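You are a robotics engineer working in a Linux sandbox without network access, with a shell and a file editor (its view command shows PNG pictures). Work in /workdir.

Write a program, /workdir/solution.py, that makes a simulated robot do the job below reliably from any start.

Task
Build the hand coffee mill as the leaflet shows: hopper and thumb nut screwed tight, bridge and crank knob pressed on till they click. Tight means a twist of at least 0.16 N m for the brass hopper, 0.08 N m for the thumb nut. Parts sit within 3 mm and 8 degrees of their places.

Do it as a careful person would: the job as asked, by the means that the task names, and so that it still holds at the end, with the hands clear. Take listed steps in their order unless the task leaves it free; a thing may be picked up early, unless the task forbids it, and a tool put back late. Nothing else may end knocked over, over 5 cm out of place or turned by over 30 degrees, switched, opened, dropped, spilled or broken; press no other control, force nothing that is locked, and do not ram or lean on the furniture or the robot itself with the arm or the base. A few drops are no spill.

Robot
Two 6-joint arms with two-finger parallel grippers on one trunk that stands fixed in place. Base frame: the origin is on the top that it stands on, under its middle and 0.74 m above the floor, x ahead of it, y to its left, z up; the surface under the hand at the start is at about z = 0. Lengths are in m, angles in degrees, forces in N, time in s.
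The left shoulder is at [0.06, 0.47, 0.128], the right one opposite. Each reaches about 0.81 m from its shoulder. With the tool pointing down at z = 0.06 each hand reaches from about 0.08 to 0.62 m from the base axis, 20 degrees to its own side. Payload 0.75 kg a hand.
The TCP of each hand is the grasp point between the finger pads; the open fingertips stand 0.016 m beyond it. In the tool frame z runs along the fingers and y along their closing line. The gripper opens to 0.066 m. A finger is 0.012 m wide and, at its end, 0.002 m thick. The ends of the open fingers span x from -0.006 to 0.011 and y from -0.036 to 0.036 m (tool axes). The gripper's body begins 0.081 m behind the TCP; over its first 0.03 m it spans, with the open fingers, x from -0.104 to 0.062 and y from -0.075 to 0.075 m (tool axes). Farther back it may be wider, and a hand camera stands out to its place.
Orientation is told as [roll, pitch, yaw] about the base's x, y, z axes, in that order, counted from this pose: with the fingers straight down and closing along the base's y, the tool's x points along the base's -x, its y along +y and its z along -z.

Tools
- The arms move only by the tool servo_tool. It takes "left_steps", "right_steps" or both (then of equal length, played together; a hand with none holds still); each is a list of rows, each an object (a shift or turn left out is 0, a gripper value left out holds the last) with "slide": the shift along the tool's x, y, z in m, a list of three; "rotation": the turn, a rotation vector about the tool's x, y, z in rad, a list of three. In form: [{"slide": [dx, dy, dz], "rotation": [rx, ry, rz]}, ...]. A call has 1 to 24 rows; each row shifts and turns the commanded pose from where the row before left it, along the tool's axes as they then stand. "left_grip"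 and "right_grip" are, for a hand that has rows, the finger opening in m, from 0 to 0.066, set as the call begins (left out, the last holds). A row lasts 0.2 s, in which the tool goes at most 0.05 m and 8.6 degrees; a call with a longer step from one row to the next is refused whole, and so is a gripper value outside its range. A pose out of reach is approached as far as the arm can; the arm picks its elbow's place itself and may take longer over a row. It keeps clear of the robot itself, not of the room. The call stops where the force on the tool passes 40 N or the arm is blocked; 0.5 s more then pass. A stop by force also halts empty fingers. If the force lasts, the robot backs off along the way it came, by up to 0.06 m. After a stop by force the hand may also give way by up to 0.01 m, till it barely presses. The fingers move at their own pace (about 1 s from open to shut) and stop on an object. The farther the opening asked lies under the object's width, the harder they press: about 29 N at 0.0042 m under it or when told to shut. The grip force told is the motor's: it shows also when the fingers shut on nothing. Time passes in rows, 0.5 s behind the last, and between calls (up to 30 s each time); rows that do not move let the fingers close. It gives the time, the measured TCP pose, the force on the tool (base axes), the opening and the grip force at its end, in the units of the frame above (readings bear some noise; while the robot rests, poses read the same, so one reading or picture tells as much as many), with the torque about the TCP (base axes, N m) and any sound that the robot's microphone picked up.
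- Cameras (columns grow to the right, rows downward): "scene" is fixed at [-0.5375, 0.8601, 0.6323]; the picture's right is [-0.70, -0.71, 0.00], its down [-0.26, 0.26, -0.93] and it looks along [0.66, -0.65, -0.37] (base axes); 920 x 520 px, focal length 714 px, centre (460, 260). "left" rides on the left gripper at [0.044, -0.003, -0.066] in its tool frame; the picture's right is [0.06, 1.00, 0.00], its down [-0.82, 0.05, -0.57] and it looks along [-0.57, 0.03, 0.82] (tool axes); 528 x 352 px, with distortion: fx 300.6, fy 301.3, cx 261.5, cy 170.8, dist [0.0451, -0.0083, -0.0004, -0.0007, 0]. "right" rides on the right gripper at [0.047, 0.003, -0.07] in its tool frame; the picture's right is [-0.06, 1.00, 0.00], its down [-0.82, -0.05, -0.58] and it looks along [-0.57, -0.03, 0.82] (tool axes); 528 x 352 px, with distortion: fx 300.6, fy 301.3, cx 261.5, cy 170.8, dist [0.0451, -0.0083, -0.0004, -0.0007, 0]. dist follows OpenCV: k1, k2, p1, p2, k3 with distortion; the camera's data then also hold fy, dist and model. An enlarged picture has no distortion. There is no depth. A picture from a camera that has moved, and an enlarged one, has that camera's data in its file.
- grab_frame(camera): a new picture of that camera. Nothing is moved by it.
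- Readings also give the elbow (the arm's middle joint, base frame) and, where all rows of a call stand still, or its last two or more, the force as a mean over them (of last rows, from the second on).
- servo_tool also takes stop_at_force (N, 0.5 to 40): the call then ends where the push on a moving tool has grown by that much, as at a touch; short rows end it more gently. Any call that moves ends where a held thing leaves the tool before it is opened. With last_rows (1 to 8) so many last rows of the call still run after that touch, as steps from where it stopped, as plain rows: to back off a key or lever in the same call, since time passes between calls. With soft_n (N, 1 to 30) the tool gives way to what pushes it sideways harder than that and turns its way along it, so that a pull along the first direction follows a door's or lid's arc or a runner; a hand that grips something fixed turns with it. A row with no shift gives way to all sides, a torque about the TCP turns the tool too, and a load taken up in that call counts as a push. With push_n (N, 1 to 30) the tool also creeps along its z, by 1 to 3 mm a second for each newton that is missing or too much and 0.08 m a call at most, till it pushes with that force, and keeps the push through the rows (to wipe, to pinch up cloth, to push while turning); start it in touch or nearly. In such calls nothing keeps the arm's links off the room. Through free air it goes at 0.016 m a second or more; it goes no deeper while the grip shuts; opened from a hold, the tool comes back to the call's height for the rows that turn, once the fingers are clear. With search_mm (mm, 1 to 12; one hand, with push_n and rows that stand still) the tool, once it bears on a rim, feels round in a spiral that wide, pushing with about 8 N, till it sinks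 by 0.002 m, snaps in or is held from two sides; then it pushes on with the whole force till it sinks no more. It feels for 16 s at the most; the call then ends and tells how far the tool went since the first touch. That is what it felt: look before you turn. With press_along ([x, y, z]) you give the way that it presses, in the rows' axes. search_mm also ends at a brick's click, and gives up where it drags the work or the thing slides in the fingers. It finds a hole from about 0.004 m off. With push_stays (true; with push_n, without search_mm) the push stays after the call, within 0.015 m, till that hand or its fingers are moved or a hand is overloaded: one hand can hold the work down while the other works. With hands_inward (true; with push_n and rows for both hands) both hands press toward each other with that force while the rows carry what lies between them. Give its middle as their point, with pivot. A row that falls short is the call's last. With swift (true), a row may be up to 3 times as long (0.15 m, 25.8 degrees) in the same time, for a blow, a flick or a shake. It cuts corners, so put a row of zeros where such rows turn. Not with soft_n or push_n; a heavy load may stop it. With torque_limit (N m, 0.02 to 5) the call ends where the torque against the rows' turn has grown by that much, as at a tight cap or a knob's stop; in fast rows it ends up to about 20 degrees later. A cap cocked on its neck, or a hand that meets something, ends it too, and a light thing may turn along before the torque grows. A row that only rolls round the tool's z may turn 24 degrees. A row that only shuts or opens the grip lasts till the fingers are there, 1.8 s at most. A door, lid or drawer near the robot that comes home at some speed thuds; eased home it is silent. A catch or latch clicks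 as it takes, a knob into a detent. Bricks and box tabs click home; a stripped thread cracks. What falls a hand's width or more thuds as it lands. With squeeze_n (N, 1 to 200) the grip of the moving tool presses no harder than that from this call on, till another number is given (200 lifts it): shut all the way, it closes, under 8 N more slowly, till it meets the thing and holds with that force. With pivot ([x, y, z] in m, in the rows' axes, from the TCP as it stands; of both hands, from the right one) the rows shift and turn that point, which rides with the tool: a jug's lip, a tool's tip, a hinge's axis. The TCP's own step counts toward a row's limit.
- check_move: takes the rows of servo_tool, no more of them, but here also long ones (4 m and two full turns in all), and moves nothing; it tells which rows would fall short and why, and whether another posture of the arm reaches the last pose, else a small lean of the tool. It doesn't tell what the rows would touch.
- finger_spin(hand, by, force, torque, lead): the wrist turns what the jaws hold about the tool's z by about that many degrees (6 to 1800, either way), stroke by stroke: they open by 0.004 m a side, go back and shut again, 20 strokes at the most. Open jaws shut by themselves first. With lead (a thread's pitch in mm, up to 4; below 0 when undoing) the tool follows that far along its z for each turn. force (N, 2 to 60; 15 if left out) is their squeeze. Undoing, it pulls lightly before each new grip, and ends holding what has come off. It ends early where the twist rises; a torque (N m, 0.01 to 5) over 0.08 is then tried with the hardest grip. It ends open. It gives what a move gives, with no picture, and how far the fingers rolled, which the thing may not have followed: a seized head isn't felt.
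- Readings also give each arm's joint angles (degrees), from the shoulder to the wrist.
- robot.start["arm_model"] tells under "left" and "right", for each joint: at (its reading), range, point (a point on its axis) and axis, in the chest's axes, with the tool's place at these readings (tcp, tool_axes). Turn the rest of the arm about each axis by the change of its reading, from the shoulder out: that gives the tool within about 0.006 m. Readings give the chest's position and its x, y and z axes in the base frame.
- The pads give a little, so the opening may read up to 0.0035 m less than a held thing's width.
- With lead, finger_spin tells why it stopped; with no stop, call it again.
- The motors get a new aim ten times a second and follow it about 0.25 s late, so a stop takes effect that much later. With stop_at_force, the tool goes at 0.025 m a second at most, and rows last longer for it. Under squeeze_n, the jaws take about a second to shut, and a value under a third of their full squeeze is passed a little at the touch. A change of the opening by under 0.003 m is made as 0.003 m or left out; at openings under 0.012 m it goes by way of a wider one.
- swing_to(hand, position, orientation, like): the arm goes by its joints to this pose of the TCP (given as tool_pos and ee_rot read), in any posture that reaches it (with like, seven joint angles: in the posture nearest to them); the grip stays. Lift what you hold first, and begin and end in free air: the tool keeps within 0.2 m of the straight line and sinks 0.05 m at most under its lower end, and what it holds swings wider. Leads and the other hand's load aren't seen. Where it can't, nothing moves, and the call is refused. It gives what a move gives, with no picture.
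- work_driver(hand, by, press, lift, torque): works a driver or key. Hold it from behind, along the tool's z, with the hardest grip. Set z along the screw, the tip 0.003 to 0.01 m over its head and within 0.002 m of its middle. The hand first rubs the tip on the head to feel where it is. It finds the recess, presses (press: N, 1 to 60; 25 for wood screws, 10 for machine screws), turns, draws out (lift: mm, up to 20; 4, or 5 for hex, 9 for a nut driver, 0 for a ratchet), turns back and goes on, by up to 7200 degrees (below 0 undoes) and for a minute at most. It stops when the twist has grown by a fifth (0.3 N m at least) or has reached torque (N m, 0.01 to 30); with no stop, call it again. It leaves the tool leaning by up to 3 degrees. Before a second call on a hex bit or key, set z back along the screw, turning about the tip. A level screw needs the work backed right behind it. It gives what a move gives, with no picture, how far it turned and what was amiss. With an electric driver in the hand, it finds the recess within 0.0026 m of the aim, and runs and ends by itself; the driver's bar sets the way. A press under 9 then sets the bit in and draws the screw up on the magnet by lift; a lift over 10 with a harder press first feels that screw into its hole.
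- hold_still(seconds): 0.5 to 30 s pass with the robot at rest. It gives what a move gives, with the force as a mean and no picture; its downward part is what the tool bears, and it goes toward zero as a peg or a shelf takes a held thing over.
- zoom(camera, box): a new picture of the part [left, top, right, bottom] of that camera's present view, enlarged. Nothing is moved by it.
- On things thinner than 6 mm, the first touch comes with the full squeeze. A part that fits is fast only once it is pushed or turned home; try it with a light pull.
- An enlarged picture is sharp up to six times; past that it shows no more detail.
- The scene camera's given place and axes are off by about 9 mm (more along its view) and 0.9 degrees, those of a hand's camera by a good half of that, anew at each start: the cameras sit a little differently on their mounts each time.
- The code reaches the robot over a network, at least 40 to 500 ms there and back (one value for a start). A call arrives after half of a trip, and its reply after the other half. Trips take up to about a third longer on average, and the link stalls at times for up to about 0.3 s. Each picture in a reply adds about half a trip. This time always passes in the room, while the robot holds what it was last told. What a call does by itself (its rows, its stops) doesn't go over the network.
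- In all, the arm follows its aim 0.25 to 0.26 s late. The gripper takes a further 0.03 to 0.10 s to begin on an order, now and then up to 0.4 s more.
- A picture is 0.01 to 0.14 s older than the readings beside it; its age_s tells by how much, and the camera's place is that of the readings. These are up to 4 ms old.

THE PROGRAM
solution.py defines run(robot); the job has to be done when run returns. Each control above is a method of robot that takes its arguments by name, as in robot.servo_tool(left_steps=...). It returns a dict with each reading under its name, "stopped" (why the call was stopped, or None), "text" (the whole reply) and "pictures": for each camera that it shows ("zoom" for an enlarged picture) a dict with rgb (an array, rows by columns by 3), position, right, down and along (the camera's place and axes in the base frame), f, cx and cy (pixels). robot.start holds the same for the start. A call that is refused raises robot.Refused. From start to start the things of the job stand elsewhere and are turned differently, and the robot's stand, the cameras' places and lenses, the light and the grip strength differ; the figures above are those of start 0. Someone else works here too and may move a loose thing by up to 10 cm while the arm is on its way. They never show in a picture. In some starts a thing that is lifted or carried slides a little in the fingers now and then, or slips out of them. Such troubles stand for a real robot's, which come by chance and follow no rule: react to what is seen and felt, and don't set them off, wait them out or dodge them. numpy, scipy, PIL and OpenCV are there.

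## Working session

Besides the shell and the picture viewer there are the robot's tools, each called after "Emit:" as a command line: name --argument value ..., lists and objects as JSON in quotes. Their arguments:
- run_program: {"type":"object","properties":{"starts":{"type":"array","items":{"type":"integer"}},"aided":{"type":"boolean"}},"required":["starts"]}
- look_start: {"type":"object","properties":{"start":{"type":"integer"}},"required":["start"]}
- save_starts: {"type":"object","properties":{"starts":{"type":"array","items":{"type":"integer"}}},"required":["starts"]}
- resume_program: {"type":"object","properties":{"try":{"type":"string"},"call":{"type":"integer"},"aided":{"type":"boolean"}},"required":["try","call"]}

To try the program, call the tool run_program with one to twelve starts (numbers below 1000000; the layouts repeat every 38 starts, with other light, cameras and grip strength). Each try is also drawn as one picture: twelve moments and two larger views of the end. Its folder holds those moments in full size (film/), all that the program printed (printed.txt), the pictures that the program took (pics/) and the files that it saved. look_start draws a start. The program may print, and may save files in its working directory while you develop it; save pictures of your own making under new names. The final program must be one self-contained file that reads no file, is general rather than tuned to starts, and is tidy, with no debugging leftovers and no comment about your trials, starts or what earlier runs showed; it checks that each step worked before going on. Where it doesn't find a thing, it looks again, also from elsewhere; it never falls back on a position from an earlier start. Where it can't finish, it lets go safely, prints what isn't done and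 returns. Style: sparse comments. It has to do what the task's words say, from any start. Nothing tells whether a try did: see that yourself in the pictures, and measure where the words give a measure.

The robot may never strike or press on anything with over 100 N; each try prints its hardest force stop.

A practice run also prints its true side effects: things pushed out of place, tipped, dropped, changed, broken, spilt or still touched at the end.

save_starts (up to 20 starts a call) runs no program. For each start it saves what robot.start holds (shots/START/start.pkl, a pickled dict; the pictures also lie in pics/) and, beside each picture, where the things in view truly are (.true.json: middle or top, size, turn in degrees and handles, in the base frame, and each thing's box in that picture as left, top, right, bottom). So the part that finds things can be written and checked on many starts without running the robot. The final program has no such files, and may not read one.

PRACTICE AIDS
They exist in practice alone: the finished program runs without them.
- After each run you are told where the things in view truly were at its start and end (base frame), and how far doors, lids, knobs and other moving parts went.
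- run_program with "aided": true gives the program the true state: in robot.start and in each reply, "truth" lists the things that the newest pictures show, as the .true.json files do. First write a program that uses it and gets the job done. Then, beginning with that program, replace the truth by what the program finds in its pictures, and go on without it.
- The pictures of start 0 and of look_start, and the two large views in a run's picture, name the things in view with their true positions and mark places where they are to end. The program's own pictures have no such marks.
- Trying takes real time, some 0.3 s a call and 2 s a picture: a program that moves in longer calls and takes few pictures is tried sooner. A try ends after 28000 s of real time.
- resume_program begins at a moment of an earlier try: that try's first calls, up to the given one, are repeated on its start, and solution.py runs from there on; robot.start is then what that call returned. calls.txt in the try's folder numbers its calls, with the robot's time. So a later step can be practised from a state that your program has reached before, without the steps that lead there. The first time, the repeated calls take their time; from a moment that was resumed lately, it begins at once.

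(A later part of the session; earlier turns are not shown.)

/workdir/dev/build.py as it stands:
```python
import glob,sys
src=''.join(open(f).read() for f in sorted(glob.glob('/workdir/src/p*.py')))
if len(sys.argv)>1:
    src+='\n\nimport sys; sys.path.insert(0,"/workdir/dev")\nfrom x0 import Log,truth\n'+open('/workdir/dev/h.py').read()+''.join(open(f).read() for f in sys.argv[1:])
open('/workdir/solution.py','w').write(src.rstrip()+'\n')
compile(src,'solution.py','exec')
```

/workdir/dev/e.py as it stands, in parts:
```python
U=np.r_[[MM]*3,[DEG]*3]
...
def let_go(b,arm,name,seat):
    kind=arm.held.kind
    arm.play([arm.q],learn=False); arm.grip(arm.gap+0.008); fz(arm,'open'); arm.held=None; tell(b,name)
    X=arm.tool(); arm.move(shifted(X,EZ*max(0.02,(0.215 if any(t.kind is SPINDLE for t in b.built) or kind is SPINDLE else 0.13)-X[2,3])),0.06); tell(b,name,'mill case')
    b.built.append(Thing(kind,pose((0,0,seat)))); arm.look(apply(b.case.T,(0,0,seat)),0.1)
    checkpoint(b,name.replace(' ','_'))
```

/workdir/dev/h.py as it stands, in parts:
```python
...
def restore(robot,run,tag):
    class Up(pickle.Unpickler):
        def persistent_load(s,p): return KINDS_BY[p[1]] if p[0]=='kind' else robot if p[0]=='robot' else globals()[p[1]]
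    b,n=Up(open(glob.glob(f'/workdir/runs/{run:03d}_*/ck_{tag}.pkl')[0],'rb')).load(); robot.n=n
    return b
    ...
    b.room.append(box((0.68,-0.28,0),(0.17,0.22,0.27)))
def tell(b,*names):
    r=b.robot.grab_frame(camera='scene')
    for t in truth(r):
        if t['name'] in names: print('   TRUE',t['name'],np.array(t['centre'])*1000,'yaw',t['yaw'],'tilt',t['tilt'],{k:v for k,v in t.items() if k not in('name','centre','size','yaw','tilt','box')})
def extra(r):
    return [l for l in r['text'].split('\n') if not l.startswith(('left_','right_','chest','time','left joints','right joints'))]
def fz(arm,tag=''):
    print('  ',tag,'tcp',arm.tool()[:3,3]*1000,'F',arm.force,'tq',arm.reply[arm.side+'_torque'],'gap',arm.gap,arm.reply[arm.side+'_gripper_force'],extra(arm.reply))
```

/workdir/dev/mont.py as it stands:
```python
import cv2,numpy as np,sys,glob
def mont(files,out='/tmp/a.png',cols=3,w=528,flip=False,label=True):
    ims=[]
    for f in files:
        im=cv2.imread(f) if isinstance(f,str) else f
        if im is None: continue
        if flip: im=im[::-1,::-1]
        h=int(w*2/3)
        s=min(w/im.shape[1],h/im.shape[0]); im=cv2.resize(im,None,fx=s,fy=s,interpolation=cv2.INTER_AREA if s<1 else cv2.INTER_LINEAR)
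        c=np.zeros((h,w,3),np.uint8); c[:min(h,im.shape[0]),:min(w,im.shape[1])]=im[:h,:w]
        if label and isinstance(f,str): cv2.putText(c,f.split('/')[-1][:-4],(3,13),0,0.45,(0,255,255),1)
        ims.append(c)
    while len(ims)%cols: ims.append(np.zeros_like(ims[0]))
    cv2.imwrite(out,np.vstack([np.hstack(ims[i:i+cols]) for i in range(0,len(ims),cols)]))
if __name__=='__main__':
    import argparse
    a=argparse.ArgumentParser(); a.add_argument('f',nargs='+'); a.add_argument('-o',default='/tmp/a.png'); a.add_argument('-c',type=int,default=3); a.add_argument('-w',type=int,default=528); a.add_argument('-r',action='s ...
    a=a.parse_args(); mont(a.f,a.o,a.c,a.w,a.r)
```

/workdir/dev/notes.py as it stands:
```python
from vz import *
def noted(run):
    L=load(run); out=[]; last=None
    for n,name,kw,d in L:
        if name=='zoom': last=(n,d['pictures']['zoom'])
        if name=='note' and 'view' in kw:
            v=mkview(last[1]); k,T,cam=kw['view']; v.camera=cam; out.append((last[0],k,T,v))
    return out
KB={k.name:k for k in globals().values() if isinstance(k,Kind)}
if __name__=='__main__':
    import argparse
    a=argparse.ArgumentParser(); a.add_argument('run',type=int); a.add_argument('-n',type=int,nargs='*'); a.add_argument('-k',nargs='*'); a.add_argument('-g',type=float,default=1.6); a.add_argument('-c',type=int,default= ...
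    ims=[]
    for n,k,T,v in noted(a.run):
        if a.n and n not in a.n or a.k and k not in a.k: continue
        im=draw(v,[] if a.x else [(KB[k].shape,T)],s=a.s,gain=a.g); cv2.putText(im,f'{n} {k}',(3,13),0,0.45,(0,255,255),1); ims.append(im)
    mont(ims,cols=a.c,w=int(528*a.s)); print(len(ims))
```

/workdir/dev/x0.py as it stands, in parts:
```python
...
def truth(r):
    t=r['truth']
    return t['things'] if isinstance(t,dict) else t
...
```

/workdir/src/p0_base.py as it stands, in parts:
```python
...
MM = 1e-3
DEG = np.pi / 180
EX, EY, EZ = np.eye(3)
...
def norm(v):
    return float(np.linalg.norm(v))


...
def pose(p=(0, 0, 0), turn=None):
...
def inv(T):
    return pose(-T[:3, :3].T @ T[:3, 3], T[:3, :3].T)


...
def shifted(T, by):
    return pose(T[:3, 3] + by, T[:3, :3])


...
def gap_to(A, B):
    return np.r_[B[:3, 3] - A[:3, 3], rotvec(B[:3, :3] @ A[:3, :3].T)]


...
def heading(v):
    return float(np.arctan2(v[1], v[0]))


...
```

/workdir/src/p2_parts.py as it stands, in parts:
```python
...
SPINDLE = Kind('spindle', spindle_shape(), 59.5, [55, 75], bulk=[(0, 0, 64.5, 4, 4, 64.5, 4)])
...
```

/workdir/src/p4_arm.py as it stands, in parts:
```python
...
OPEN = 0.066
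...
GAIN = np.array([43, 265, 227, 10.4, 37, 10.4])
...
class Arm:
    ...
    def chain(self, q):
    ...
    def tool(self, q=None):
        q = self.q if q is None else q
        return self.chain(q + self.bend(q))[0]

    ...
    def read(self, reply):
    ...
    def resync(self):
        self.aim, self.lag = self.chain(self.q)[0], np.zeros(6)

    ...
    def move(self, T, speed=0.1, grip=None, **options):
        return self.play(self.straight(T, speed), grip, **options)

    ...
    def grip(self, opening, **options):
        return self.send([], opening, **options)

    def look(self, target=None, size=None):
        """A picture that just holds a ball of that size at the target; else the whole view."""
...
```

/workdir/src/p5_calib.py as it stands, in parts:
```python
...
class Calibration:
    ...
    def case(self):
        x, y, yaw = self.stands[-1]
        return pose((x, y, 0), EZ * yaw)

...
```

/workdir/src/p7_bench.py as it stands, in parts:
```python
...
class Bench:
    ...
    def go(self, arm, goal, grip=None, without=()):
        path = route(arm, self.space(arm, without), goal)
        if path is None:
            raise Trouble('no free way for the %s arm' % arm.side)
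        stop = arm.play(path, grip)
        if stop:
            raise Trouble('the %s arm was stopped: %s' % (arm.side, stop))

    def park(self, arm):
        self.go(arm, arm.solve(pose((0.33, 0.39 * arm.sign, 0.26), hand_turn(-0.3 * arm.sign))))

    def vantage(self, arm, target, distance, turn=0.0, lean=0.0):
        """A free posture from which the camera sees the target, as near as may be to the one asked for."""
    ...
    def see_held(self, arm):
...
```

```bash
cd /workdir && cat > dev/pr.sh <<'EOF'
#!/bin/bash
f=$(ls -d /workdir/runs/*/ | tail -1)printed.txt
sed -e "s/{'foot_top_z': /{/" -e 's/  */ /g' $f | cut -c1-${W:-200}
EOF
chmod +x dev/pr.sh; dev/pr.sh | head -150
```

```text
see drawer 0.79 176 [-2.67 -0.37 -1.1 0.06 0.33 -0.02]
see drawer 0.65 170 [-0.68 0.24 0.49 0.02 0.15 0.09]
at grip [-0.44 -0.28 -0.07]
held drawer 0.71 163 [-0.28 0.33 -1.13 -0.25 -0.32 0.45] gap 0.055
case 0.87 34 [-0.01 -0.63 0.15 -0.01 -0.02 0.11]
held drawer 0.63 164 [-0.03 -0.31 0.07 0.22 -0.12 0.1 ] gap 0.055
0.001073344971278133
case 0.8 26 [-1.71 -0.84 -0.55 0.11 0.06 -0.31]
held drawer 0.65 165 [ 0.06 0.12 -0.03 -0.14 0.07 0.02] gap 0.055
(0.097, 0.001, -0.004, 8) [ -2.84 -95.9 1.57 0.23 -0.07 8.01]
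 tcp [324.29 12.41 49.95] F [-4.5 5.6 -1.9] tq [0.05, 0.03, 0.07] gap 0.055 32.7 []
 TRUE mill case [202. 2. 45.] yaw 92.0 tilt 0 {[0.0, 0.09]}
 TRUE grounds drawer [312. 10. 34.] yaw 100.0 tilt 1 {[0.014, 0.055]}
(0.0885, 0.0, -0.004, 8) [ -4.42 -89.95 0.68 0. 0.1 8.12]
 tcp [318.23 10.85 49.33] F [-0.7 2.1 -1.9] tq [-0.09, -0.06, -0.05] gap 0.055 32.8 []
 TRUE mill case [202. 2. 45.] yaw 92.0 tilt 0 {[0.0, 0.09]}
 TRUE grounds drawer [306. 9. 34.] yaw 100.0 tilt 0 {[0.013, 0.054]}
(0.0885, 0.0, 0.0015, 8) [ -0.35 -89.75 0.96 -0.03 0.6 8.13]
 tcp [317.83 15.23 49.61] F [ 0. -0.7 -1.5] tq [-0.08, -0.06, -0.03] gap 0.055 32.8 []
 TRUE mill case [202. 2. 45.] yaw 92.0 tilt 0 {[0.0, 0.09]}
 TRUE grounds drawer [306. 13. 34.] yaw 100.0 tilt 1 {[0.013, 0.055]}
(0.0865, 0.0, 0.0015, 3) [ 0.05 -87.12 0.45 -0.17 0.39 3.02]
 tcp [315.95 9.17 49.31] F [ 4.5 -8. 0.7] tq [0.12, 0.04, -0.01] gap 0.055 32.5 []
 TRUE mill case [202. 2. 45.] yaw 92.0 tilt 0 {[0.0, 0.09]}
 TRUE grounds drawer [304. 8. 34.] yaw 95.0 tilt 0 {[0.014, 0.054]}
(0.08, 0.0, 0.001, 0) [ -0.41 -80.68 0.67 -0.15 0.25 0.02]
 tcp [309.78 4.71 49.51] F [ 4.4 -8.7 1.4] tq [0.18, 0.14, -0.05] gap 0.055 33.2 []
 TRUE mill case [202. 2. 45.] yaw 92.0 tilt 0 {[0.0, 0.09]}
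 TRUE grounds drawer [297. 5. 34.] yaw 92.0 tilt 0 {[0.014, 0.054]}
(0.065, 0, 0, 0) [ 0.17 -65.22 0.81 0.03 0.01 0.14]
 tcp [294.43 4.75 49.43] F [-2.9 6.6 -2.3] tq [-0.14, -0.02, -0.04] gap 0.055 32.9 []
 TRUE mill case [202. 2. 45.] yaw 92.0 tilt 0 {[0.0, 0.09]}
 TRUE grounds drawer [282. 5. 34.] yaw 92.0 tilt 0 {[0.014, 0.055]}
(0.043, 0, 0, 0) [ -0.48 -44.1 0.76 0.01 0.15 0.36]
 tcp [273.31 3.73 49.42] F [ 3.7 -8.5 2.1] tq [0.32, 0.16, 0.02] gap 0.055 33.0 []
 TRUE mill case [202. 2. 45.] yaw 92.0 tilt 0 {[0.0, 0.09]}
 TRUE grounds drawer [261. 4. 34.] yaw 92.0 tilt 0 {[0.014, 0.054]}
 TRUE mill case [202. 2. 45.] yaw 92.0 tilt 0 {[0.0, 0.09]}
 TRUE grounds drawer [261. 4. 34.] yaw 92.0 tilt 0 {[0.014, 0.054]}
0.03 [31.29 1.42 0.38 -0.13 -0.34 0.08]
 tcp [309.9 5.3 39.92] F [ 1.4 -0.6 -0.8] tq [-0.09, 0.0, -0.01] gap 0.0 26.1 []
 TRUE mill case [202. 2. 45.] yaw 92.0 tilt 0 {[0.0, 0.09]}
 TRUE grounds drawer [251. 3. 34.] yaw 92.0 tilt 0 {[0.014, 0.054]}
0.01 [10.56 0.38 1.51 -0.09 -0.06 -0. ]
 tcp [289.17 4.26 41.04] F [-1.8 5. -0.9] tq [-0.1, -0.11, 0.06] gap 0.0 26.2 []
 TRUE mill case [202. 2. 45.] yaw 92.0 tilt 0 {[0.0, 0.09]}
 TRUE grounds drawer [230. 3. 34.] yaw 92.0 tilt 0 {[0.014, 0.054]}
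0 [ 3. 0.32 1.38 -0.36 -0.28 0.21]
 tcp [281.61 4.19 40.92] F [ 2. -2.6 -0.3] tq [-0.07, 0.01, -0.07] gap 0.0 25.6 []
 TRUE mill case [202. 2. 45.] yaw 92.0 tilt 0 {[0.0, 0.09]}
 TRUE grounds drawer [223. 3. 34.] yaw 92.0 tilt 0 {[0.014, 0.054]}
-0.005 [-1.39 0.63 0.31 0.05 -0.07 0.52]
 tcp [277.22 4.5 39.84] F [ 3. -2.3 -0.6] tq [0.12, 0.07, 0.0] gap 0.0 25.7 []
 TRUE mill case [202. 2. 45.] yaw 92.0 tilt 0 {[0.0, 0.09]}
 TRUE grounds drawer [218. 2. 34.] yaw 92.0 tilt 0 {[0.014, 0.054]}
-0.01 [-1.57 0.84 1.06 -0.43 -0.49 0.92]
 tcp [277.04 4.72 40.59] F [ 7.3 -11.7 1.3] tq [0.08, 0.06, 0.1] gap 0.0 25.4 []
 TRUE mill case [202. 2. 45.] yaw 92.0 tilt 0 {[0.0, 0.09]}
 TRUE grounds drawer [218. 3. 34.] yaw 92.0 tilt 0 {[0.014, 0.054]}
-0.015 [-2.57 2.55 3.35 -0.61 -0.61 1.22]
 tcp [276.04 6.42 42.88] F [ 1.5 1.2 -2.8] tq [-0.19, -0.05, 0.12] gap 0.0 26.0 []
 TRUE mill case [202. 2. 45.] yaw 92.0 tilt 0 {[0.0, 0.09]}
 TRUE grounds drawer [218. 3. 34.] yaw 92.0 tilt 0 {[0.014, 0.054]}
CHECKPOINT drawer 133
see bearing 0.87 120 [-3.49 0.87 0.89 -0.06 -0.07 0. ]
see bearing 0.94 119 [-0.02 0.01 0.18 -0.03 -0.08 0.04]
at grip [0.02 0.07 0.6 ]
held bearing 0.93 106 [-1.1 0.14 0.5 -0.12 -0.03 0. ] gap 0.0209
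 TRUE ball bearing [174. 211. 24.] yaw 102.0 tilt 0 {[0.02, 0.028]}
case 0.8 194 [ 1.11 1.74 0.55 0.08 -0.02 0.25]
held bearing 0.96 106 [ 0.03 -0.01 -0.04 0.13 0.02 0. ] gap 0.0209
[ 0.89 1.7 9.18 0.18 -0.08 0.08]
[ 0.65 -0.36 6.48 0.02 0.09 -0.22]
[ 0.38 -0.25 7.46 -0.26 -0. -0.11]
CHECKPOINT ball_bearing_over 151
to 0.076 [ 0.38 -0.06 1.64 -0.3 -0.23 0.01]
 tcp [198.19 1.57 96.64] F [ 0.1 -1. -0.1] tq [0.0, -0.01, 0.0] gap 0.0209 32.9 []
 TRUE ball bearing [201. 2. 81.] yaw 93.0 tilt 0 {[0.077, 0.085]}
held bearing 0.86 106 [ 0.07 -0.01 -0.1 0.02 0.17 0. ] gap 0.0209
case 0.81 169 [-0.07 0.31 0.15 0.02 0.01 0.25]
[-0.15 0.65 1.35 -0.17 -0.15 -0.23]
 open tcp [198.2 0.57 96.53] F [ 1.6 -11. 2.5] tq [0.18, -0.06, 0.06] gap 0.0288 0.1 []
 TRUE ball bearing [201. 2. 80.] yaw 93.0 tilt 0 {[0.076, 0.084]}
 TRUE mill case [202. 2. 45.] yaw 92.0 tilt 0 {[0.0, 0.09]}
 TRUE ball bearing [201. 2. 80.] yaw 93.0 tilt 0 {[0.076, 0.084]}
CHECKPOINT ball_bearing 161
see spindle 0.76 182 [-3.12 -0.59 0.33 0.11 0.19 0.02]
see spindle 0.72 163 [-0.24 -0.02 0.24 -0.02 -0.15 -0.11]
at grip [-0.21 -0.22 -0.23]
held spindle 0.77 114 [ 0.51 0.29 -0.73 0.18 -0.43 0. ] gap 0.0069
 TRUE spindle [444. 348. 115.] yaw -90.0 tilt 0 {[0.05, 0.18]}
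case 0.75 233 [-0.03 -0.41 -0.25 -0.09 -0.04 -0.34]
held spindle 0.82 112 [-0.19 0.17 -0.08 -0.14 -0.08 -0. ] gap 0.0069
[-0.77 -0.9 29.1 -0.09 0.41 0.04]
[ 0.53 -0.81 27.07 -0.1 0.09 -0.05]
[-0.05 -0.07 27.39 0.1 0.15 0.04]
CHECKPOINT spindle_over 179
to 0.079 [ 0.93 -1.22 20.84 -0.26 -0.06 0.08]
 tcp [199.16 -1.42 150.79] F [ 3.3 -11.1 2.6] tq [0.19, 0.11, -0.05] gap 0.0069 32.7 []
 TRUE spindle [202. 2. 145.] yaw -148.0 tilt 0 {[0.08, 0.209]}
to 0.07 [ 1.63 -3.52 20.44 -1.31 -0.38 0. ]
 tcp [199.48 -2.42 150.43] F [ 2.2 -5. 7.1] tq [0.12, -0.03, -0.03] gap 0.0069 33.3 []
 TRUE spindle [202. 0. 144.] yaw -148.0 tilt 1 {[0.079, 0.209]}
to 0.0585 [ 2.3 -6.9 16.85 -2.59 -0.65 0.04]
 tcp [199.8 -4.23 146.86] F [-0.8 3.7 7.3] tq [-0.24, -0.08, -0.05] gap 0.0069 32.7 []
 TRUE spindle [203. -2. 141.] yaw -149.0 tilt 3 {[0.076, 0.207]}
held spindle 0.73 114 [ 4.74 0.68 1.07 -0.49 4.94 0.08] gap 0.0069
case 0.71 199 [ 0.02 -0.08 0.13 -0.07 -0.02 -0.02]
[ 1.01 -1.13 15.69 2.32 0.3 0.03]
 open tcp [199.21 -4.53 145.75] F [ 3.6 -11.2 1.9] tq [0.14, -0.01, 0.0] gap 0.0148 0.0 []
 TRUE spindle [203. -2. 141.] yaw -149.0 tilt 4 {[0.076, 0.207]}
 TRUE mill case [202. 2. 45.] yaw 92.0 tilt 0 {[0.0, 0.09]}
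 TRUE spindle [203. -2. 141.] yaw -149.0 tilt 4 {[0.076, 0.207]}
CHECKPOINT spindle 193
see cone burr 0.78 117 [-3.96 -1.12 1.62 -0. -0.12 -0.01]
see cone burr 0.76 120 [ 0.18 0.08 0.09 0.04 -0.1 0.03]
at grip [-0.12 0.37 0.57]
held cone burr 0.71 100 [-0.09 -0.17 0.06 0.03 0. -0. ] gap 0.0269
 TRUE cone burr [478. 392. 38.] yaw 158.0 tilt 0 {[0.028, 0.048]}
case 0.78 224 [ 0.21 -0.3 -0.47 -0.15 -0.06 -0.08]
held cone burr 0.75 99 [ 0.01 -0.02 0.05 0.02 0.08 -0. ] gap 0.0269
[ 1.21 -1.25 110.97 -0.25 -0.03 -0.24]
[ 0.38 -0.23 110.64 -0.79 0.02 -0.22]
[ -0.36 -0.32 106.98 -0.4 0.13 0.08]
CHECKPOINT cone_burr_over 216
to 0.18 [-0.01 1.6 97. 0.07 -0.04 0.02]
 tcp [198.11 2.11 200.76] F [-3.3 10.1 -4.7] tq [-0.07, -0.06, -0.02] gap 0.0267 32.5 []
 TRUE cone burr [201. 5. 192.] yaw 95.0 tilt 17 {[0.177, 0.207]}
to 0.168 [-0.58 0.26 80.42 0.11 0.19 0.07]
 tcp [197.62 0.76 184.18] F [ 0.4 -3.6 0.6] tq [0.1, -0.01, 0.05] gap 0.0267 33.3 []
 TRUE cone burr [200. 4. 176.] yaw 95.0 tilt 17 {[0.161, 0.19]}
to 0.14 [ 0.02 1.11 54.01 0.16 -0. -0.23]
 tcp [198.14 1.59 157.77] F [-0.3 0.8 -1.2] tq [0.06, -0.04, 0.02] gap 0.0267 33.2 ['heard: thud']
 TRUE cone burr [201. 5. 149.] yaw 95.0 tilt 17 {[0.135, 0.164]}
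to 0.09300000000000001 [-0.86 1.34 4.93 0.3 0.23 -0.08]
 tcp [197.35 1.78 108.68] F [-0.2 1.3 -3. ] tq [-0.07, -0.06, 0.07] gap 0.0267 33.1 []
 TRUE cone burr [200. 5. 100.] yaw 95.0 tilt 17 {[0.086, 0.114]}
held cone burr 0.85 106 [ -1.6 0.02 -0.51 -0.97 -17. -0.6 ] gap 0.0267
case 0.85 161 [-0.23 0.56 0.49 0.3 0.11 0.4 ]
[ -0.7 0.5 4.93 -15.96 -5.84 0.17]
 open tcp [197.24 2.67 107.59] F [-0.2 -0.3 -1.8] tq [-0.08, -0.07, -0.02] gap 0.0349 0.1 []
 TRUE cone burr [201. 2. 90.] yaw 99.0 tilt 0 {[0.08, 0.1]}
 TRUE mill case [202. 2. 45.] yaw 92.0 tilt 0 {[0.0, 0.09]}
 TRUE cone burr [201. 2. 90.] yaw 99.0 tilt 0 {[0.08, 0.1]}
CHECKPOINT cone_burr 232
see ring burr 0.87 175 [-2.64 -0.8 0.98 -0.03 -0.36 0.01]
see ring burr 0.82 179 [-0.67 -0.08 -0.03 -0.05 0.04 0.04]
at grip [-0. -0.96 0.95]
held ring burr 0.8 167 [ 0.93 1.02 -0.31 0.1 0.75 0. ] gap 0.0448
 TRUE ring burr [497. 235. 40.] yaw 116.0 tilt 1 {[0.027, 0.053]}
```

```bash
cd /workdir/dev && python3 notes.py 16 -k spindle bearing -g 1.6 -c 4; sed -n '175,196p' ../runs/016_start14/calls.txt | cut -c1-150
```

```text
10
175 286.9 s zoom
176 287.1 s zoom
177 289.5 s servo_tool
178 290.9 s servo_tool
179 292.3 s servo_tool
180 294.4 s servo_tool
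181 294.5 s grab_frame
182 296.7 s servo_tool
183 296.8 s grab_frame
184 299.3 s servo_tool
185 299.4 s grab_frame
186 299.6 s zoom
187 299.8 s zoom
188 301.4 s servo_tool
189 302.4 s servo_tool
190 302.8 s grab_frame
191 305.7 s servo_tool
192 305.8 s grab_frame
193 306.0 s zoom
194 311.1 s servo_tool
195 311.2 s zoom
196 314.1 s servo_tool
```

View /tmp/a.png

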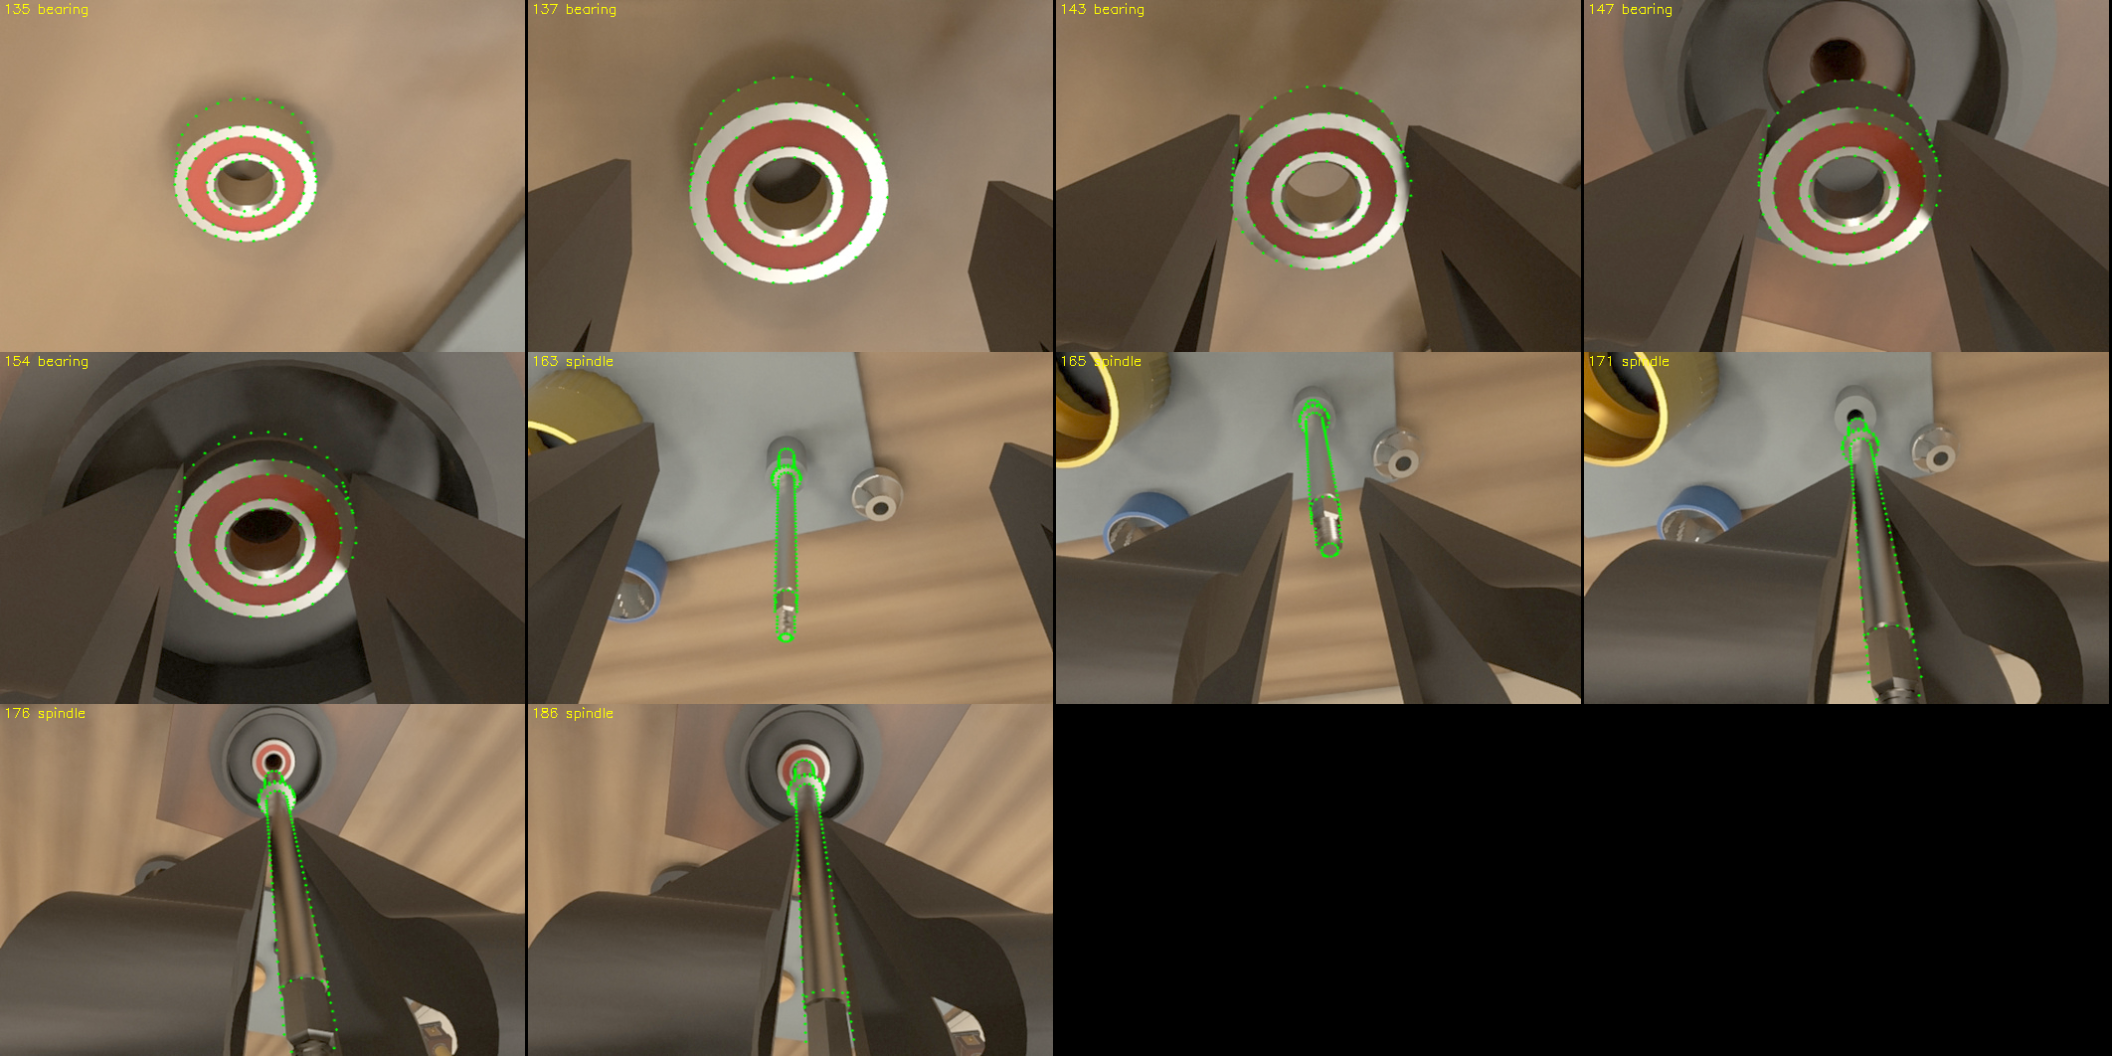

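```bash
cd /workdir && cat > dev/t6.py <<'EOF'
def run(robot):
    robot=Log(robot); b=restore(robot,16,'ring_burr'); arm=b.left
    b.park(arm); arm.grip(OPEN)
    r=robot.grab_frame(camera='scene'); print([t for t in truth(r) if t['name'] in('spindle','ball bearing')])
    c=np.array([0.337,-0.037,0.006])
    b.go(arm,b.vantage(arm,c,0.2,0,-10*DEG)); arm.look(c,0.16)
    for d in (0.05,-0.05):
      for e in (EX,EY):
        t=c+d*e
        b.go(arm,b.vantage(arm,t,0.12,0,-20*DEG)); arm.look(t,0.06)
EOF
python3 dev/build.py dev/e.py dev/t6.py
```

```text
(no output)
```

Emit:
resume_program --try "016_start14" --call 269 --aided true

```text
start 14: the program ran to its end; ended at 439 s after 13 calls; force stops 0; side effects: none; picture: runs/017_start14/film.png
truly, at the start (base frame, m): mill case middle [0.332, -0.009, 0.045], turned 43.0 degrees; grounds drawer middle [0.245, 0.271, 0.029], turned -90.0 degrees; ball bearing middle [0.173, 0.213, 0.004], turned 102.0 degrees; ball bearing middle [0.225, 0.183, 0.013], turned -171.0 degrees; spindle middle [0.445, 0.348, 0.074], turned -90.0 degrees; cone burr middle [0.479, 0.391, 0.019], turned 158.0 degrees; ring burr middle [0.496, 0.234, 0.022], turned 116.0 degrees; hopper lid middle [0.27, -0.262, 0.015], turned 105.0 degrees; spacer middle [0.081, -0.3, 0.004], turned -41.0 degrees; crank middle [0.336, -0.197, 0.022], turned 2.0 degrees; brass hopper middle [0.403, 0.252, 0.04], turned -73.0 degrees; bearing bridge middle [0.159, -0.158, 0.007], turned 100.0 degrees; thumb nut middle [0.363, -0.305, 0.017], turned 18.0 degrees; crank knob middle [0.42, -0.382, 0.025], turned 144.0 degrees; crank board middle [0.371, -0.256, 0.008], turned -87.0 degrees; burr board middle [0.359,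 0.263, 0.017], turned -90.0 degrees
truly, at the end (base frame, m): mill case middle [0.202, 0.002, 0.045], turned 92.0 degrees; ball bearing middle [0.225, 0.183, 0.013], turned -171.0 degrees; spindle middle [0.337, -0.037, 0.007], turned -91.0 degrees; cone burr middle [0.201, 0.003, 0.09], turned 99.0 degrees; ring burr middle [0.201, 0.003, 0.093], turned 71.0 degrees; hopper lid middle [0.27, -0.262, 0.015], turned 105.0 degrees; spacer middle [0.081, -0.3, 0.004], turned -41.0 degrees; crank middle [0.336, -0.197, 0.022], turned 2.0 degrees; brass hopper middle [0.403, 0.252, 0.04], turned -73.0 degrees; bearing bridge middle [0.159, -0.158, 0.007], turned 100.0 degrees; thumb nut middle [0.363, -0.305, 0.017], turned 18.0 degrees; crank knob middle [0.42, -0.382, 0.025], turned 144.0 degrees; crank board middle [0.371, -0.256, 0.008], turned -87.0 degrees; burr board middle [0.359, 0.263, 0.017], turned -90.0 degrees; mill leaflet middle [0.63, -0.275, 0.133], turned -90.0 degrees
[{'name': 'ball bearing', 'centre': [0.394, -0.013, 0.011], 'size': [0.022, 0.021, 0.008], 'yaw': -61.0, 'tilt': 92, 'foot_top_z': [-0.004, 0.026]}, {'name': 'ball bearing', 'centre': [0.225, 0.183, 0.013], 'size': [0.022, 0.021, 0.008], 'yaw': -171.0, 'tilt': 0, 'foot_top_z': [0.009, 0.017]}, {'name': 'spindle', 'centre': [0.337, -0.037, 0.007], 'size': [0.014, 0.014, 0.129], 'yaw': -91.0, 'tilt': 93, 'foot_top_z': [-0.005, 0.018]}]
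```

```bash
cd /workdir && dev/pr.sh | head; python3 dev/mont.py $(ls runs/017*/pics/*zoom.png | tail -5) -c 3
```

```text
[{'name': 'ball bearing', 'centre': [0.394, -0.013, 0.011], 'size': [0.022, 0.021, 0.008], 'yaw': -61.0, 'tilt': 92, 'foot_top_z': [-0.004, 0.026]}, {'name': 'ball bearing', 'centre': [0.225, 0.183, 0
```

View /tmp/a.png

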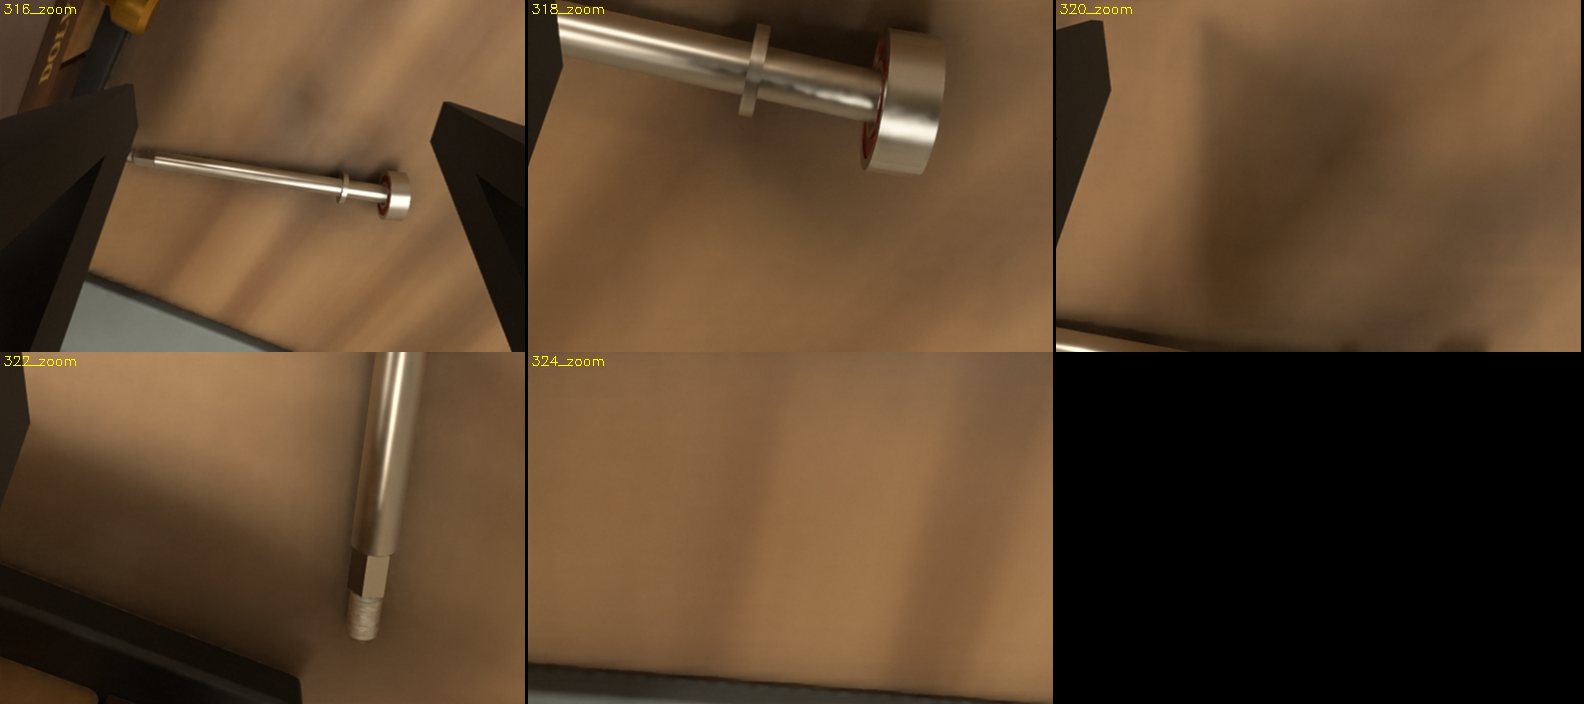

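```bash
cd /workdir && cat > dev/t6.py <<'EOF'
def run(robot):
    robot=Log(robot); b=restore(robot,16,'spindle_over'); arm=b.left
    J=arm.chain(arm.q)[1]; C=J@np.diag(1/GAIN)@J.T; print('C',C[:,:3]/U[:,None])
    R0=arm.tool()@arm.held.T; turn=heading(R0[:3,0])-heading(b.case.T[:3,0])
    target=lambda z:b.case.T@pose((0,0,z),EZ*turn)
    P=lambda z:target(z)@inv(arm.held.T)
    rel=lambda:gap_to(target(0),arm.tool()@arm.held.T)/U
    print(rel())
    arm.move(P(0.081),0.02,learn=False); print(rel()); tell(b,'spindle')
    for F in (0,0,2,2,4,4,6,6,8,8,11,11,14,14,18,18):
        z=rel()[2]*MM
        if z<0.0605: break
        arm.move(P(z-0.003),0.02,force=-EZ*F); print(F,rel()); fz(arm); tell(b,'spindle')
    b.see_held(arm)
    let_go(b,arm,'spindle',SPINDLE.seat)
EOF
python3 dev/build.py dev/e.py dev/t6.py
```

```text
(no output)
```

Emit:
resume_program --try "016_start14" --call 179 --aided true

```text
start 14: the program ran to its end; ended at 331 s after 41 calls; force stops 0; side effects: none; picture: runs/018_start14/film.png
truly, at the start (base frame, m): mill case middle [0.332, -0.009, 0.045], turned 43.0 degrees; grounds drawer middle [0.245, 0.271, 0.029], turned -90.0 degrees; ball bearing middle [0.173, 0.213, 0.004], turned 102.0 degrees; ball bearing middle [0.225, 0.183, 0.013], turned -171.0 degrees; spindle middle [0.445, 0.348, 0.074], turned -90.0 degrees; cone burr middle [0.479, 0.391, 0.019], turned 158.0 degrees; ring burr middle [0.496, 0.234, 0.022], turned 116.0 degrees; hopper lid middle [0.27, -0.262, 0.015], turned 105.0 degrees; spacer middle [0.081, -0.3, 0.004], turned -41.0 degrees; crank middle [0.336, -0.197, 0.022], turned 2.0 degrees; brass hopper middle [0.403, 0.252, 0.04], turned -73.0 degrees; bearing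 bridge middle [0.159, -0.158, 0.007], turned 100.0 degrees; thumb nut middle [0.363, -0.305, 0.017], turned 18.0 degrees; crank knob middle [0.42, -0.382, 0.025], turned 144.0 degrees; crank board middle [0.371, -0.256, 0.008], turned -87.0 degrees; burr board middle [0.359, 0.263, 0.017], turned -90.0 degrees
truly, at the end (base frame, m): mill case middle [0.202, 0.002, 0.045], turned 92.0 degrees; grounds drawer middle [0.218, 0.003, 0.034], turned 92.0 degrees; ball bearing middle [0.201, 0.002, 0.08], turned 93.0 degrees; ball bearing middle [0.225, 0.183, 0.013], turned -171.0 degrees; spindle middle [0.2, 0.006, 0.134], turned -150.0 degrees; cone burr middle [0.479, 0.391, 0.019], turned 158.0 degrees; ring burr middle [0.496, 0.234, 0.022], turned 116.0 degrees; hopper lid middle [0.27, -0.262, 0.015], turned 105.0 degrees; spacer middle [0.081, -0.3, 0.004], turned -41.0 degrees; crank middle [0.336, -0.197, 0.022], turned 2.0 degrees; brass hopper middle [0.403, 0.252, 0.04], turned -73.0 degrees; bearing bridge middle [0.159, -0.158, 0.007], turned 100.0 degrees; thumb nut middle [0.363, -0.305, 0.017], turned 18.0 degrees; crank knob middle [0.42, -0.382, 0.025], turned 144.0 degrees; crank board middle [0.371, -0.256, 0.008], turned -87.0 degrees; mill leaflet middle [0.63, -0.275, 0.133], turned -90.0 degrees
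99.06  -1.12 152.48] F [ 1.9 -8.1  2.1] tq [0.12, 0.0, 0.0] gap 0.0069 32.8 []
0 [ 0.19 -1.06 81.32 -0.45 -0.12  0.04]
    tcp [198.36  -0.92 151.78] F [ 2.8 -5.8  2.4] tq [0.11, 0.05, 0.01] gap 0.0069 32.8 []
2 [ 0.17 -1.   81.23 -0.48 -0.02 -0.17]
    tcp [198.46  -0.82 151.68] F [-0.7  1.3  0.1] tq [-0.11, -0.14, 0.02] gap 0.0069 32.6 []
2 [ 0.11 -1.32 80.42 -0.58 -0.05 -0.16]
    tcp [198.36  -1.02 150.88] F [ 0.2 -2.2  1.2] tq [0.0, 0.07, -0.01] gap 0.0069 33.2 []
4 [ 0.11 -1.32 80.42 -0.58 -0.05 -0.16]
    tcp [198.36  -1.02 150.88] F [ 0.4 -0.5  2.5] tq [-0.19, -0.12, -0.02] gap 0.0069 33.0 []
4 [ 0.07 -1.2  80.43 -0.48 -0.02 -0.06]
    tcp [198.36  -1.02 150.88] F [-1.1  1.2  2.1] tq [-0.22, -0.17, 0.02] gap 0.0069 33.1 []
6 [ 0.13 -1.08 80.01 -0.55 -0.15 -0.06]
    tcp [198.27  -0.82 150.47] F [-0.2  2.7  3.7] tq [-0.02, -0.04, -0.02] gap 0.0069 32.4 []
6 [ 0.15 -1.14 79.93 -0.35 -0.09  0.24]
    tcp [198.37  -1.12 150.38] F [-0.3  3.   3.4] tq [-0.05, -0.06, 0.03] gap 0.0069 33.1 []
8 [-0.24 -0.55 78.93 -0.51  0.07 -0.16]
    tcp [198.16  -0.33 149.39] F [0.7 1.3 6.2] tq [-0.09, -0.01, -0.01] gap 0.0069 33.5 []
8 [-0.   -1.36 78.92 -0.45 -0.12 -0.06]
    tcp [198.17  -1.22 149.38] F [ 2.5 -6.8  9.2] tq [0.06, 0.05, -0.03] gap 0.0069 32.4 []
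11 [-0.34 -0.25 77.96 -0.35  0.23  0.04]
    tcp [198.26  -0.24 148.41] F [0.2 0.3 6.6] tq [-0.21, -0.13, -0.08] gap 0.0069 32.8 []
11 [-0.28 -0.49 77.84 -0.53  0.17  0.25]
    tcp [198.26  -0.24 148.29] F [0.1 1.  8.7] tq [-0.07, -0.14, -0.05] gap 0.0069 32.9 []
14 [-0.17 -0.69 76.94 -0.53  0.17  0.25]
    tcp [198.36  -0.44 147.39] F [ 0.8  2.1 11.4] tq [-0.07, 0.01, 0.08] gap 0.0069 32.8 []
14 [ 0.14 -2.24 76.31 -0.82  0.08  0.15]
    tcp [198.57  -1.64 146.78] F [ 2.4 -7.8 14.5] tq [0.06, 0.08, -0.01] gap 0.0069 33.1 []
18 [-0.29 -0.88 70.95 -0.44  0.2   0.06]
    tcp [198.27  -0.75 141.4 ] F [ 2.9 -9.1 16. ] tq [0.07, 0.08, -0.04] gap 0.0069 32.9 []
18 [-1.77  3.13 63.17  0.49  0.58  0.07]
    tcp [197.27   2.12 133.56] F [-0.8 -0.1 11.6] tq [0.08, -0.03, -0.02] gap 0.0069 32.5 []
held spindle 0.67 100 [-3.84  0.07 -5.97 -0.16 -4.26 -0.03] gap 0.0069
   open tcp [197.17   2.52 133.54] F [ 2.  -8.5  1. ] tq [0.0, -0.03, -0.01] gap 0.0148 0.0 []
   TRUE spindle [200.   6. 134.] yaw -150.0 tilt 4 {'foot_top_z': [0.069, 0.199]}
   TRUE mill case [202.   2.  45.] yaw 92.0 tilt 0 {'foot_top_z': [0.0, 0.09]}
   TRUE spindle [200.   6. 134.] yaw -150.0 tilt 4 {'foot_top_z': [0.069, 0.199]}
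CHECKPOINT spindle 220
```

```bash
cd /workdir && dev/pr.sh | head -40
```

```text
C [[ 8.85 2.23 0.13]
 [ 2.23 1.93 -0.2 ]
 [ 0.13 -0.2 1.32]
 [ 0.2 0.41 -0.17]
 [-1.04 -0.2 -0.07]
 [ 0.6 0.18 -0. ]]
[-0.06 -0.18 86.89 0.1 0.15 0. ]
[ 0.91 -1.62 82.14 -0.26 -0.06 0.02]
0 [ 0.8 -1.42 82.02 -0.58 -0.05 0.03]
 tcp [199.06 -1.12 152.48] F [ 1.9 -8.1 2.1] tq [0.12, 0.0, 0.0] gap 0.0069 32.8 []
0 [ 0.19 -1.06 81.32 -0.45 -0.12 0.04]
 tcp [198.36 -0.92 151.78] F [ 2.8 -5.8 2.4] tq [0.11, 0.05, 0.01] gap 0.0069 32.8 []
2 [ 0.17 -1. 81.23 -0.48 -0.02 -0.17]
 tcp [198.46 -0.82 151.68] F [-0.7 1.3 0.1] tq [-0.11, -0.14, 0.02] gap 0.0069 32.6 []
2 [ 0.11 -1.32 80.42 -0.58 -0.05 -0.16]
 tcp [198.36 -1.02 150.88] F [ 0.2 -2.2 1.2] tq [0.0, 0.07, -0.01] gap 0.0069 33.2 []
4 [ 0.11 -1.32 80.42 -0.58 -0.05 -0.16]
 tcp [198.36 -1.02 150.88] F [ 0.4 -0.5 2.5] tq [-0.19, -0.12, -0.02] gap 0.0069 33.0 []
4 [ 0.07 -1.2 80.43 -0.48 -0.02 -0.06]
 tcp [198.36 -1.02 150.88] F [-1.1 1.2 2.1] tq [-0.22, -0.17, 0.02] gap 0.0069 33.1 []
6 [ 0.13 -1.08 80.01 -0.55 -0.15 -0.06]
 tcp [198.27 -0.82 150.47] F [-0.2 2.7 3.7] tq [-0.02, -0.04, -0.02] gap 0.0069 32.4 []
6 [ 0.15 -1.14 79.93 -0.35 -0.09 0.24]
 tcp [198.37 -1.12 150.38] F [-0.3 3. 3.4] tq [-0.05, -0.06, 0.03] gap 0.0069 33.1 []
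8 [-0.24 -0.55 78.93 -0.51 0.07 -0.16]
 tcp [198.16 -0.33 149.39] F [0.7 1.3 6.2] tq [-0.09, -0.01, -0.01] gap 0.0069 33.5 []
8 [-0. -1.36 78.92 -0.45 -0.12 -0.06]
 tcp [198.17 -1.22 149.38] F [ 2.5 -6.8 9.2] tq [0.06, 0.05, -0.03] gap 0.0069 32.4 []
11 [-0.34 -0.25 77.96 -0.35 0.23 0.04]
 tcp [198.26 -0.24 148.41] F [0.2 0.3 6.6] tq [-0.21, -0.13, -0.08] gap 0.0069 32.8 []
11 [-0.28 -0.49 77.84 -0.53 0.17 0.25]
 tcp [198.26 -0.24 148.29] F [0.1 1. 8.7] tq [-0.07, -0.14, -0.05] gap 0.0069 32.9 []
14 [-0.17 -0.69 76.94 -0.53 0.17 0.25]
 tcp [198.36 -0.44 147.39] F [ 0.8 2.1 11.4] tq [-0.07, 0.01, 0.08] gap 0.0069 32.8 []
14 [ 0.14 -2.24 76.31 -0.82 0.08 0.15]
 tcp [198.57 -1.64 146.78] F [ 2.4 -7.8 14.5] tq [0.06, 0.08, -0.01] gap 0.0069 33.1 []
18 [-0.29 -0.88 70.95 -0.44 0.2 0.06]
 tcp [198.27 -0.75 141.4 ] F [ 2.9 -9.1 16. ] tq [0.07, 0.08, -0.04] gap 0.0069 32.9 []
18 [-1.77 3.13 63.17 0.49 0.58 0.07]
 tcp [197.27 2.12 133.56] F [-0.8 -0.1 11.6] tq [0.08, -0.03, -0.02] gap 0.0069 32.5 []
```

```bash
cd /workdir && python3 - <<'EOF'
s=open('dev/h.py').read()
a=s.index('def tell('); z=s.index('def extra(')
s=s[:a]+'''def tell(b,*names,near=0.15):
    out={}
    for cam in ('scene','left','right'):
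        for t in truth(b.robot.grab_frame(camera=cam)):
            if t['name'] in names and (t['name']!='ball bearing' or norm(np.array(t['centre'])[:2]-b.case.T[:2,3])<near): out[t['name'],tuple(t['centre'])]=t
        if set(names)<={k[0] for k in out}: break
    print('   TRUE',' | '.join(f"{t['name']} {np.round(np.array(t['centre'])*1000).astype(int)} yaw {t['yaw']:.0f} tilt {t['tilt']} z {t['foot_top_z'][0]*1000:.0f}..{t['foot_top_z'][1]*1000:.0f}" for t in out.values()))
'''+s[z:]
s=s.replace("print('  ',tag,'tcp',arm.tool()[:3,3]*1000,'F',arm.force,'tq',arm.reply[arm.side+'_torque'],'gap',arm.gap,arm.reply[arm.side+'_gripper_force'],extra(arm.reply))","print('  ',tag,'F',arm.force,'tq',arm.reply[arm.side+'_torque'],'gap',arm.gap,*extra(arm.reply))")
open('dev/h.py','w').write(s)
EOF
cat > dev/t6.py <<'EOF'
def run(robot):
    robot=Log(robot); b=restore(robot,16,'spindle_over'); arm=b.left
    R0=arm.tool()@arm.held.T; turn=heading(R0[:3,0])-heading(b.case.T[:3,0])
    target=lambda z:b.case.T@pose((0,0,z),EZ*turn)
    P=lambda z:target(z)@inv(arm.held.T)
    rel=lambda:gap_to(target(0),arm.tool()@arm.held.T)/U
    print(rel())
    arm.move(P(0.081),0.02,learn=False); print(rel()); tell(b,'spindle')
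    for F in (5,10,15,20):
        r=robot.servo_tool(left_steps=[{'slide':[0,0,0]}]*10,push_n=F,search_mm=3); arm.read(r); print(F,rel()); fz(arm); tell(b,'spindle','ball bearing')
        if rel()[2]<60: break
    b.see_held(arm)
    arm.resync(); X=arm.tool(); arm.grip(0.015); tell(b,'spindle'); print(gap_to(X,arm.tool())/U)
    X=shifted(X,EZ*0.01); arm.move(X,learn=False); print(gap_to(X,arm.tool())/U)
EOF
python3 dev/build.py dev/e.py dev/t6.py
```

```text
(no output)
```

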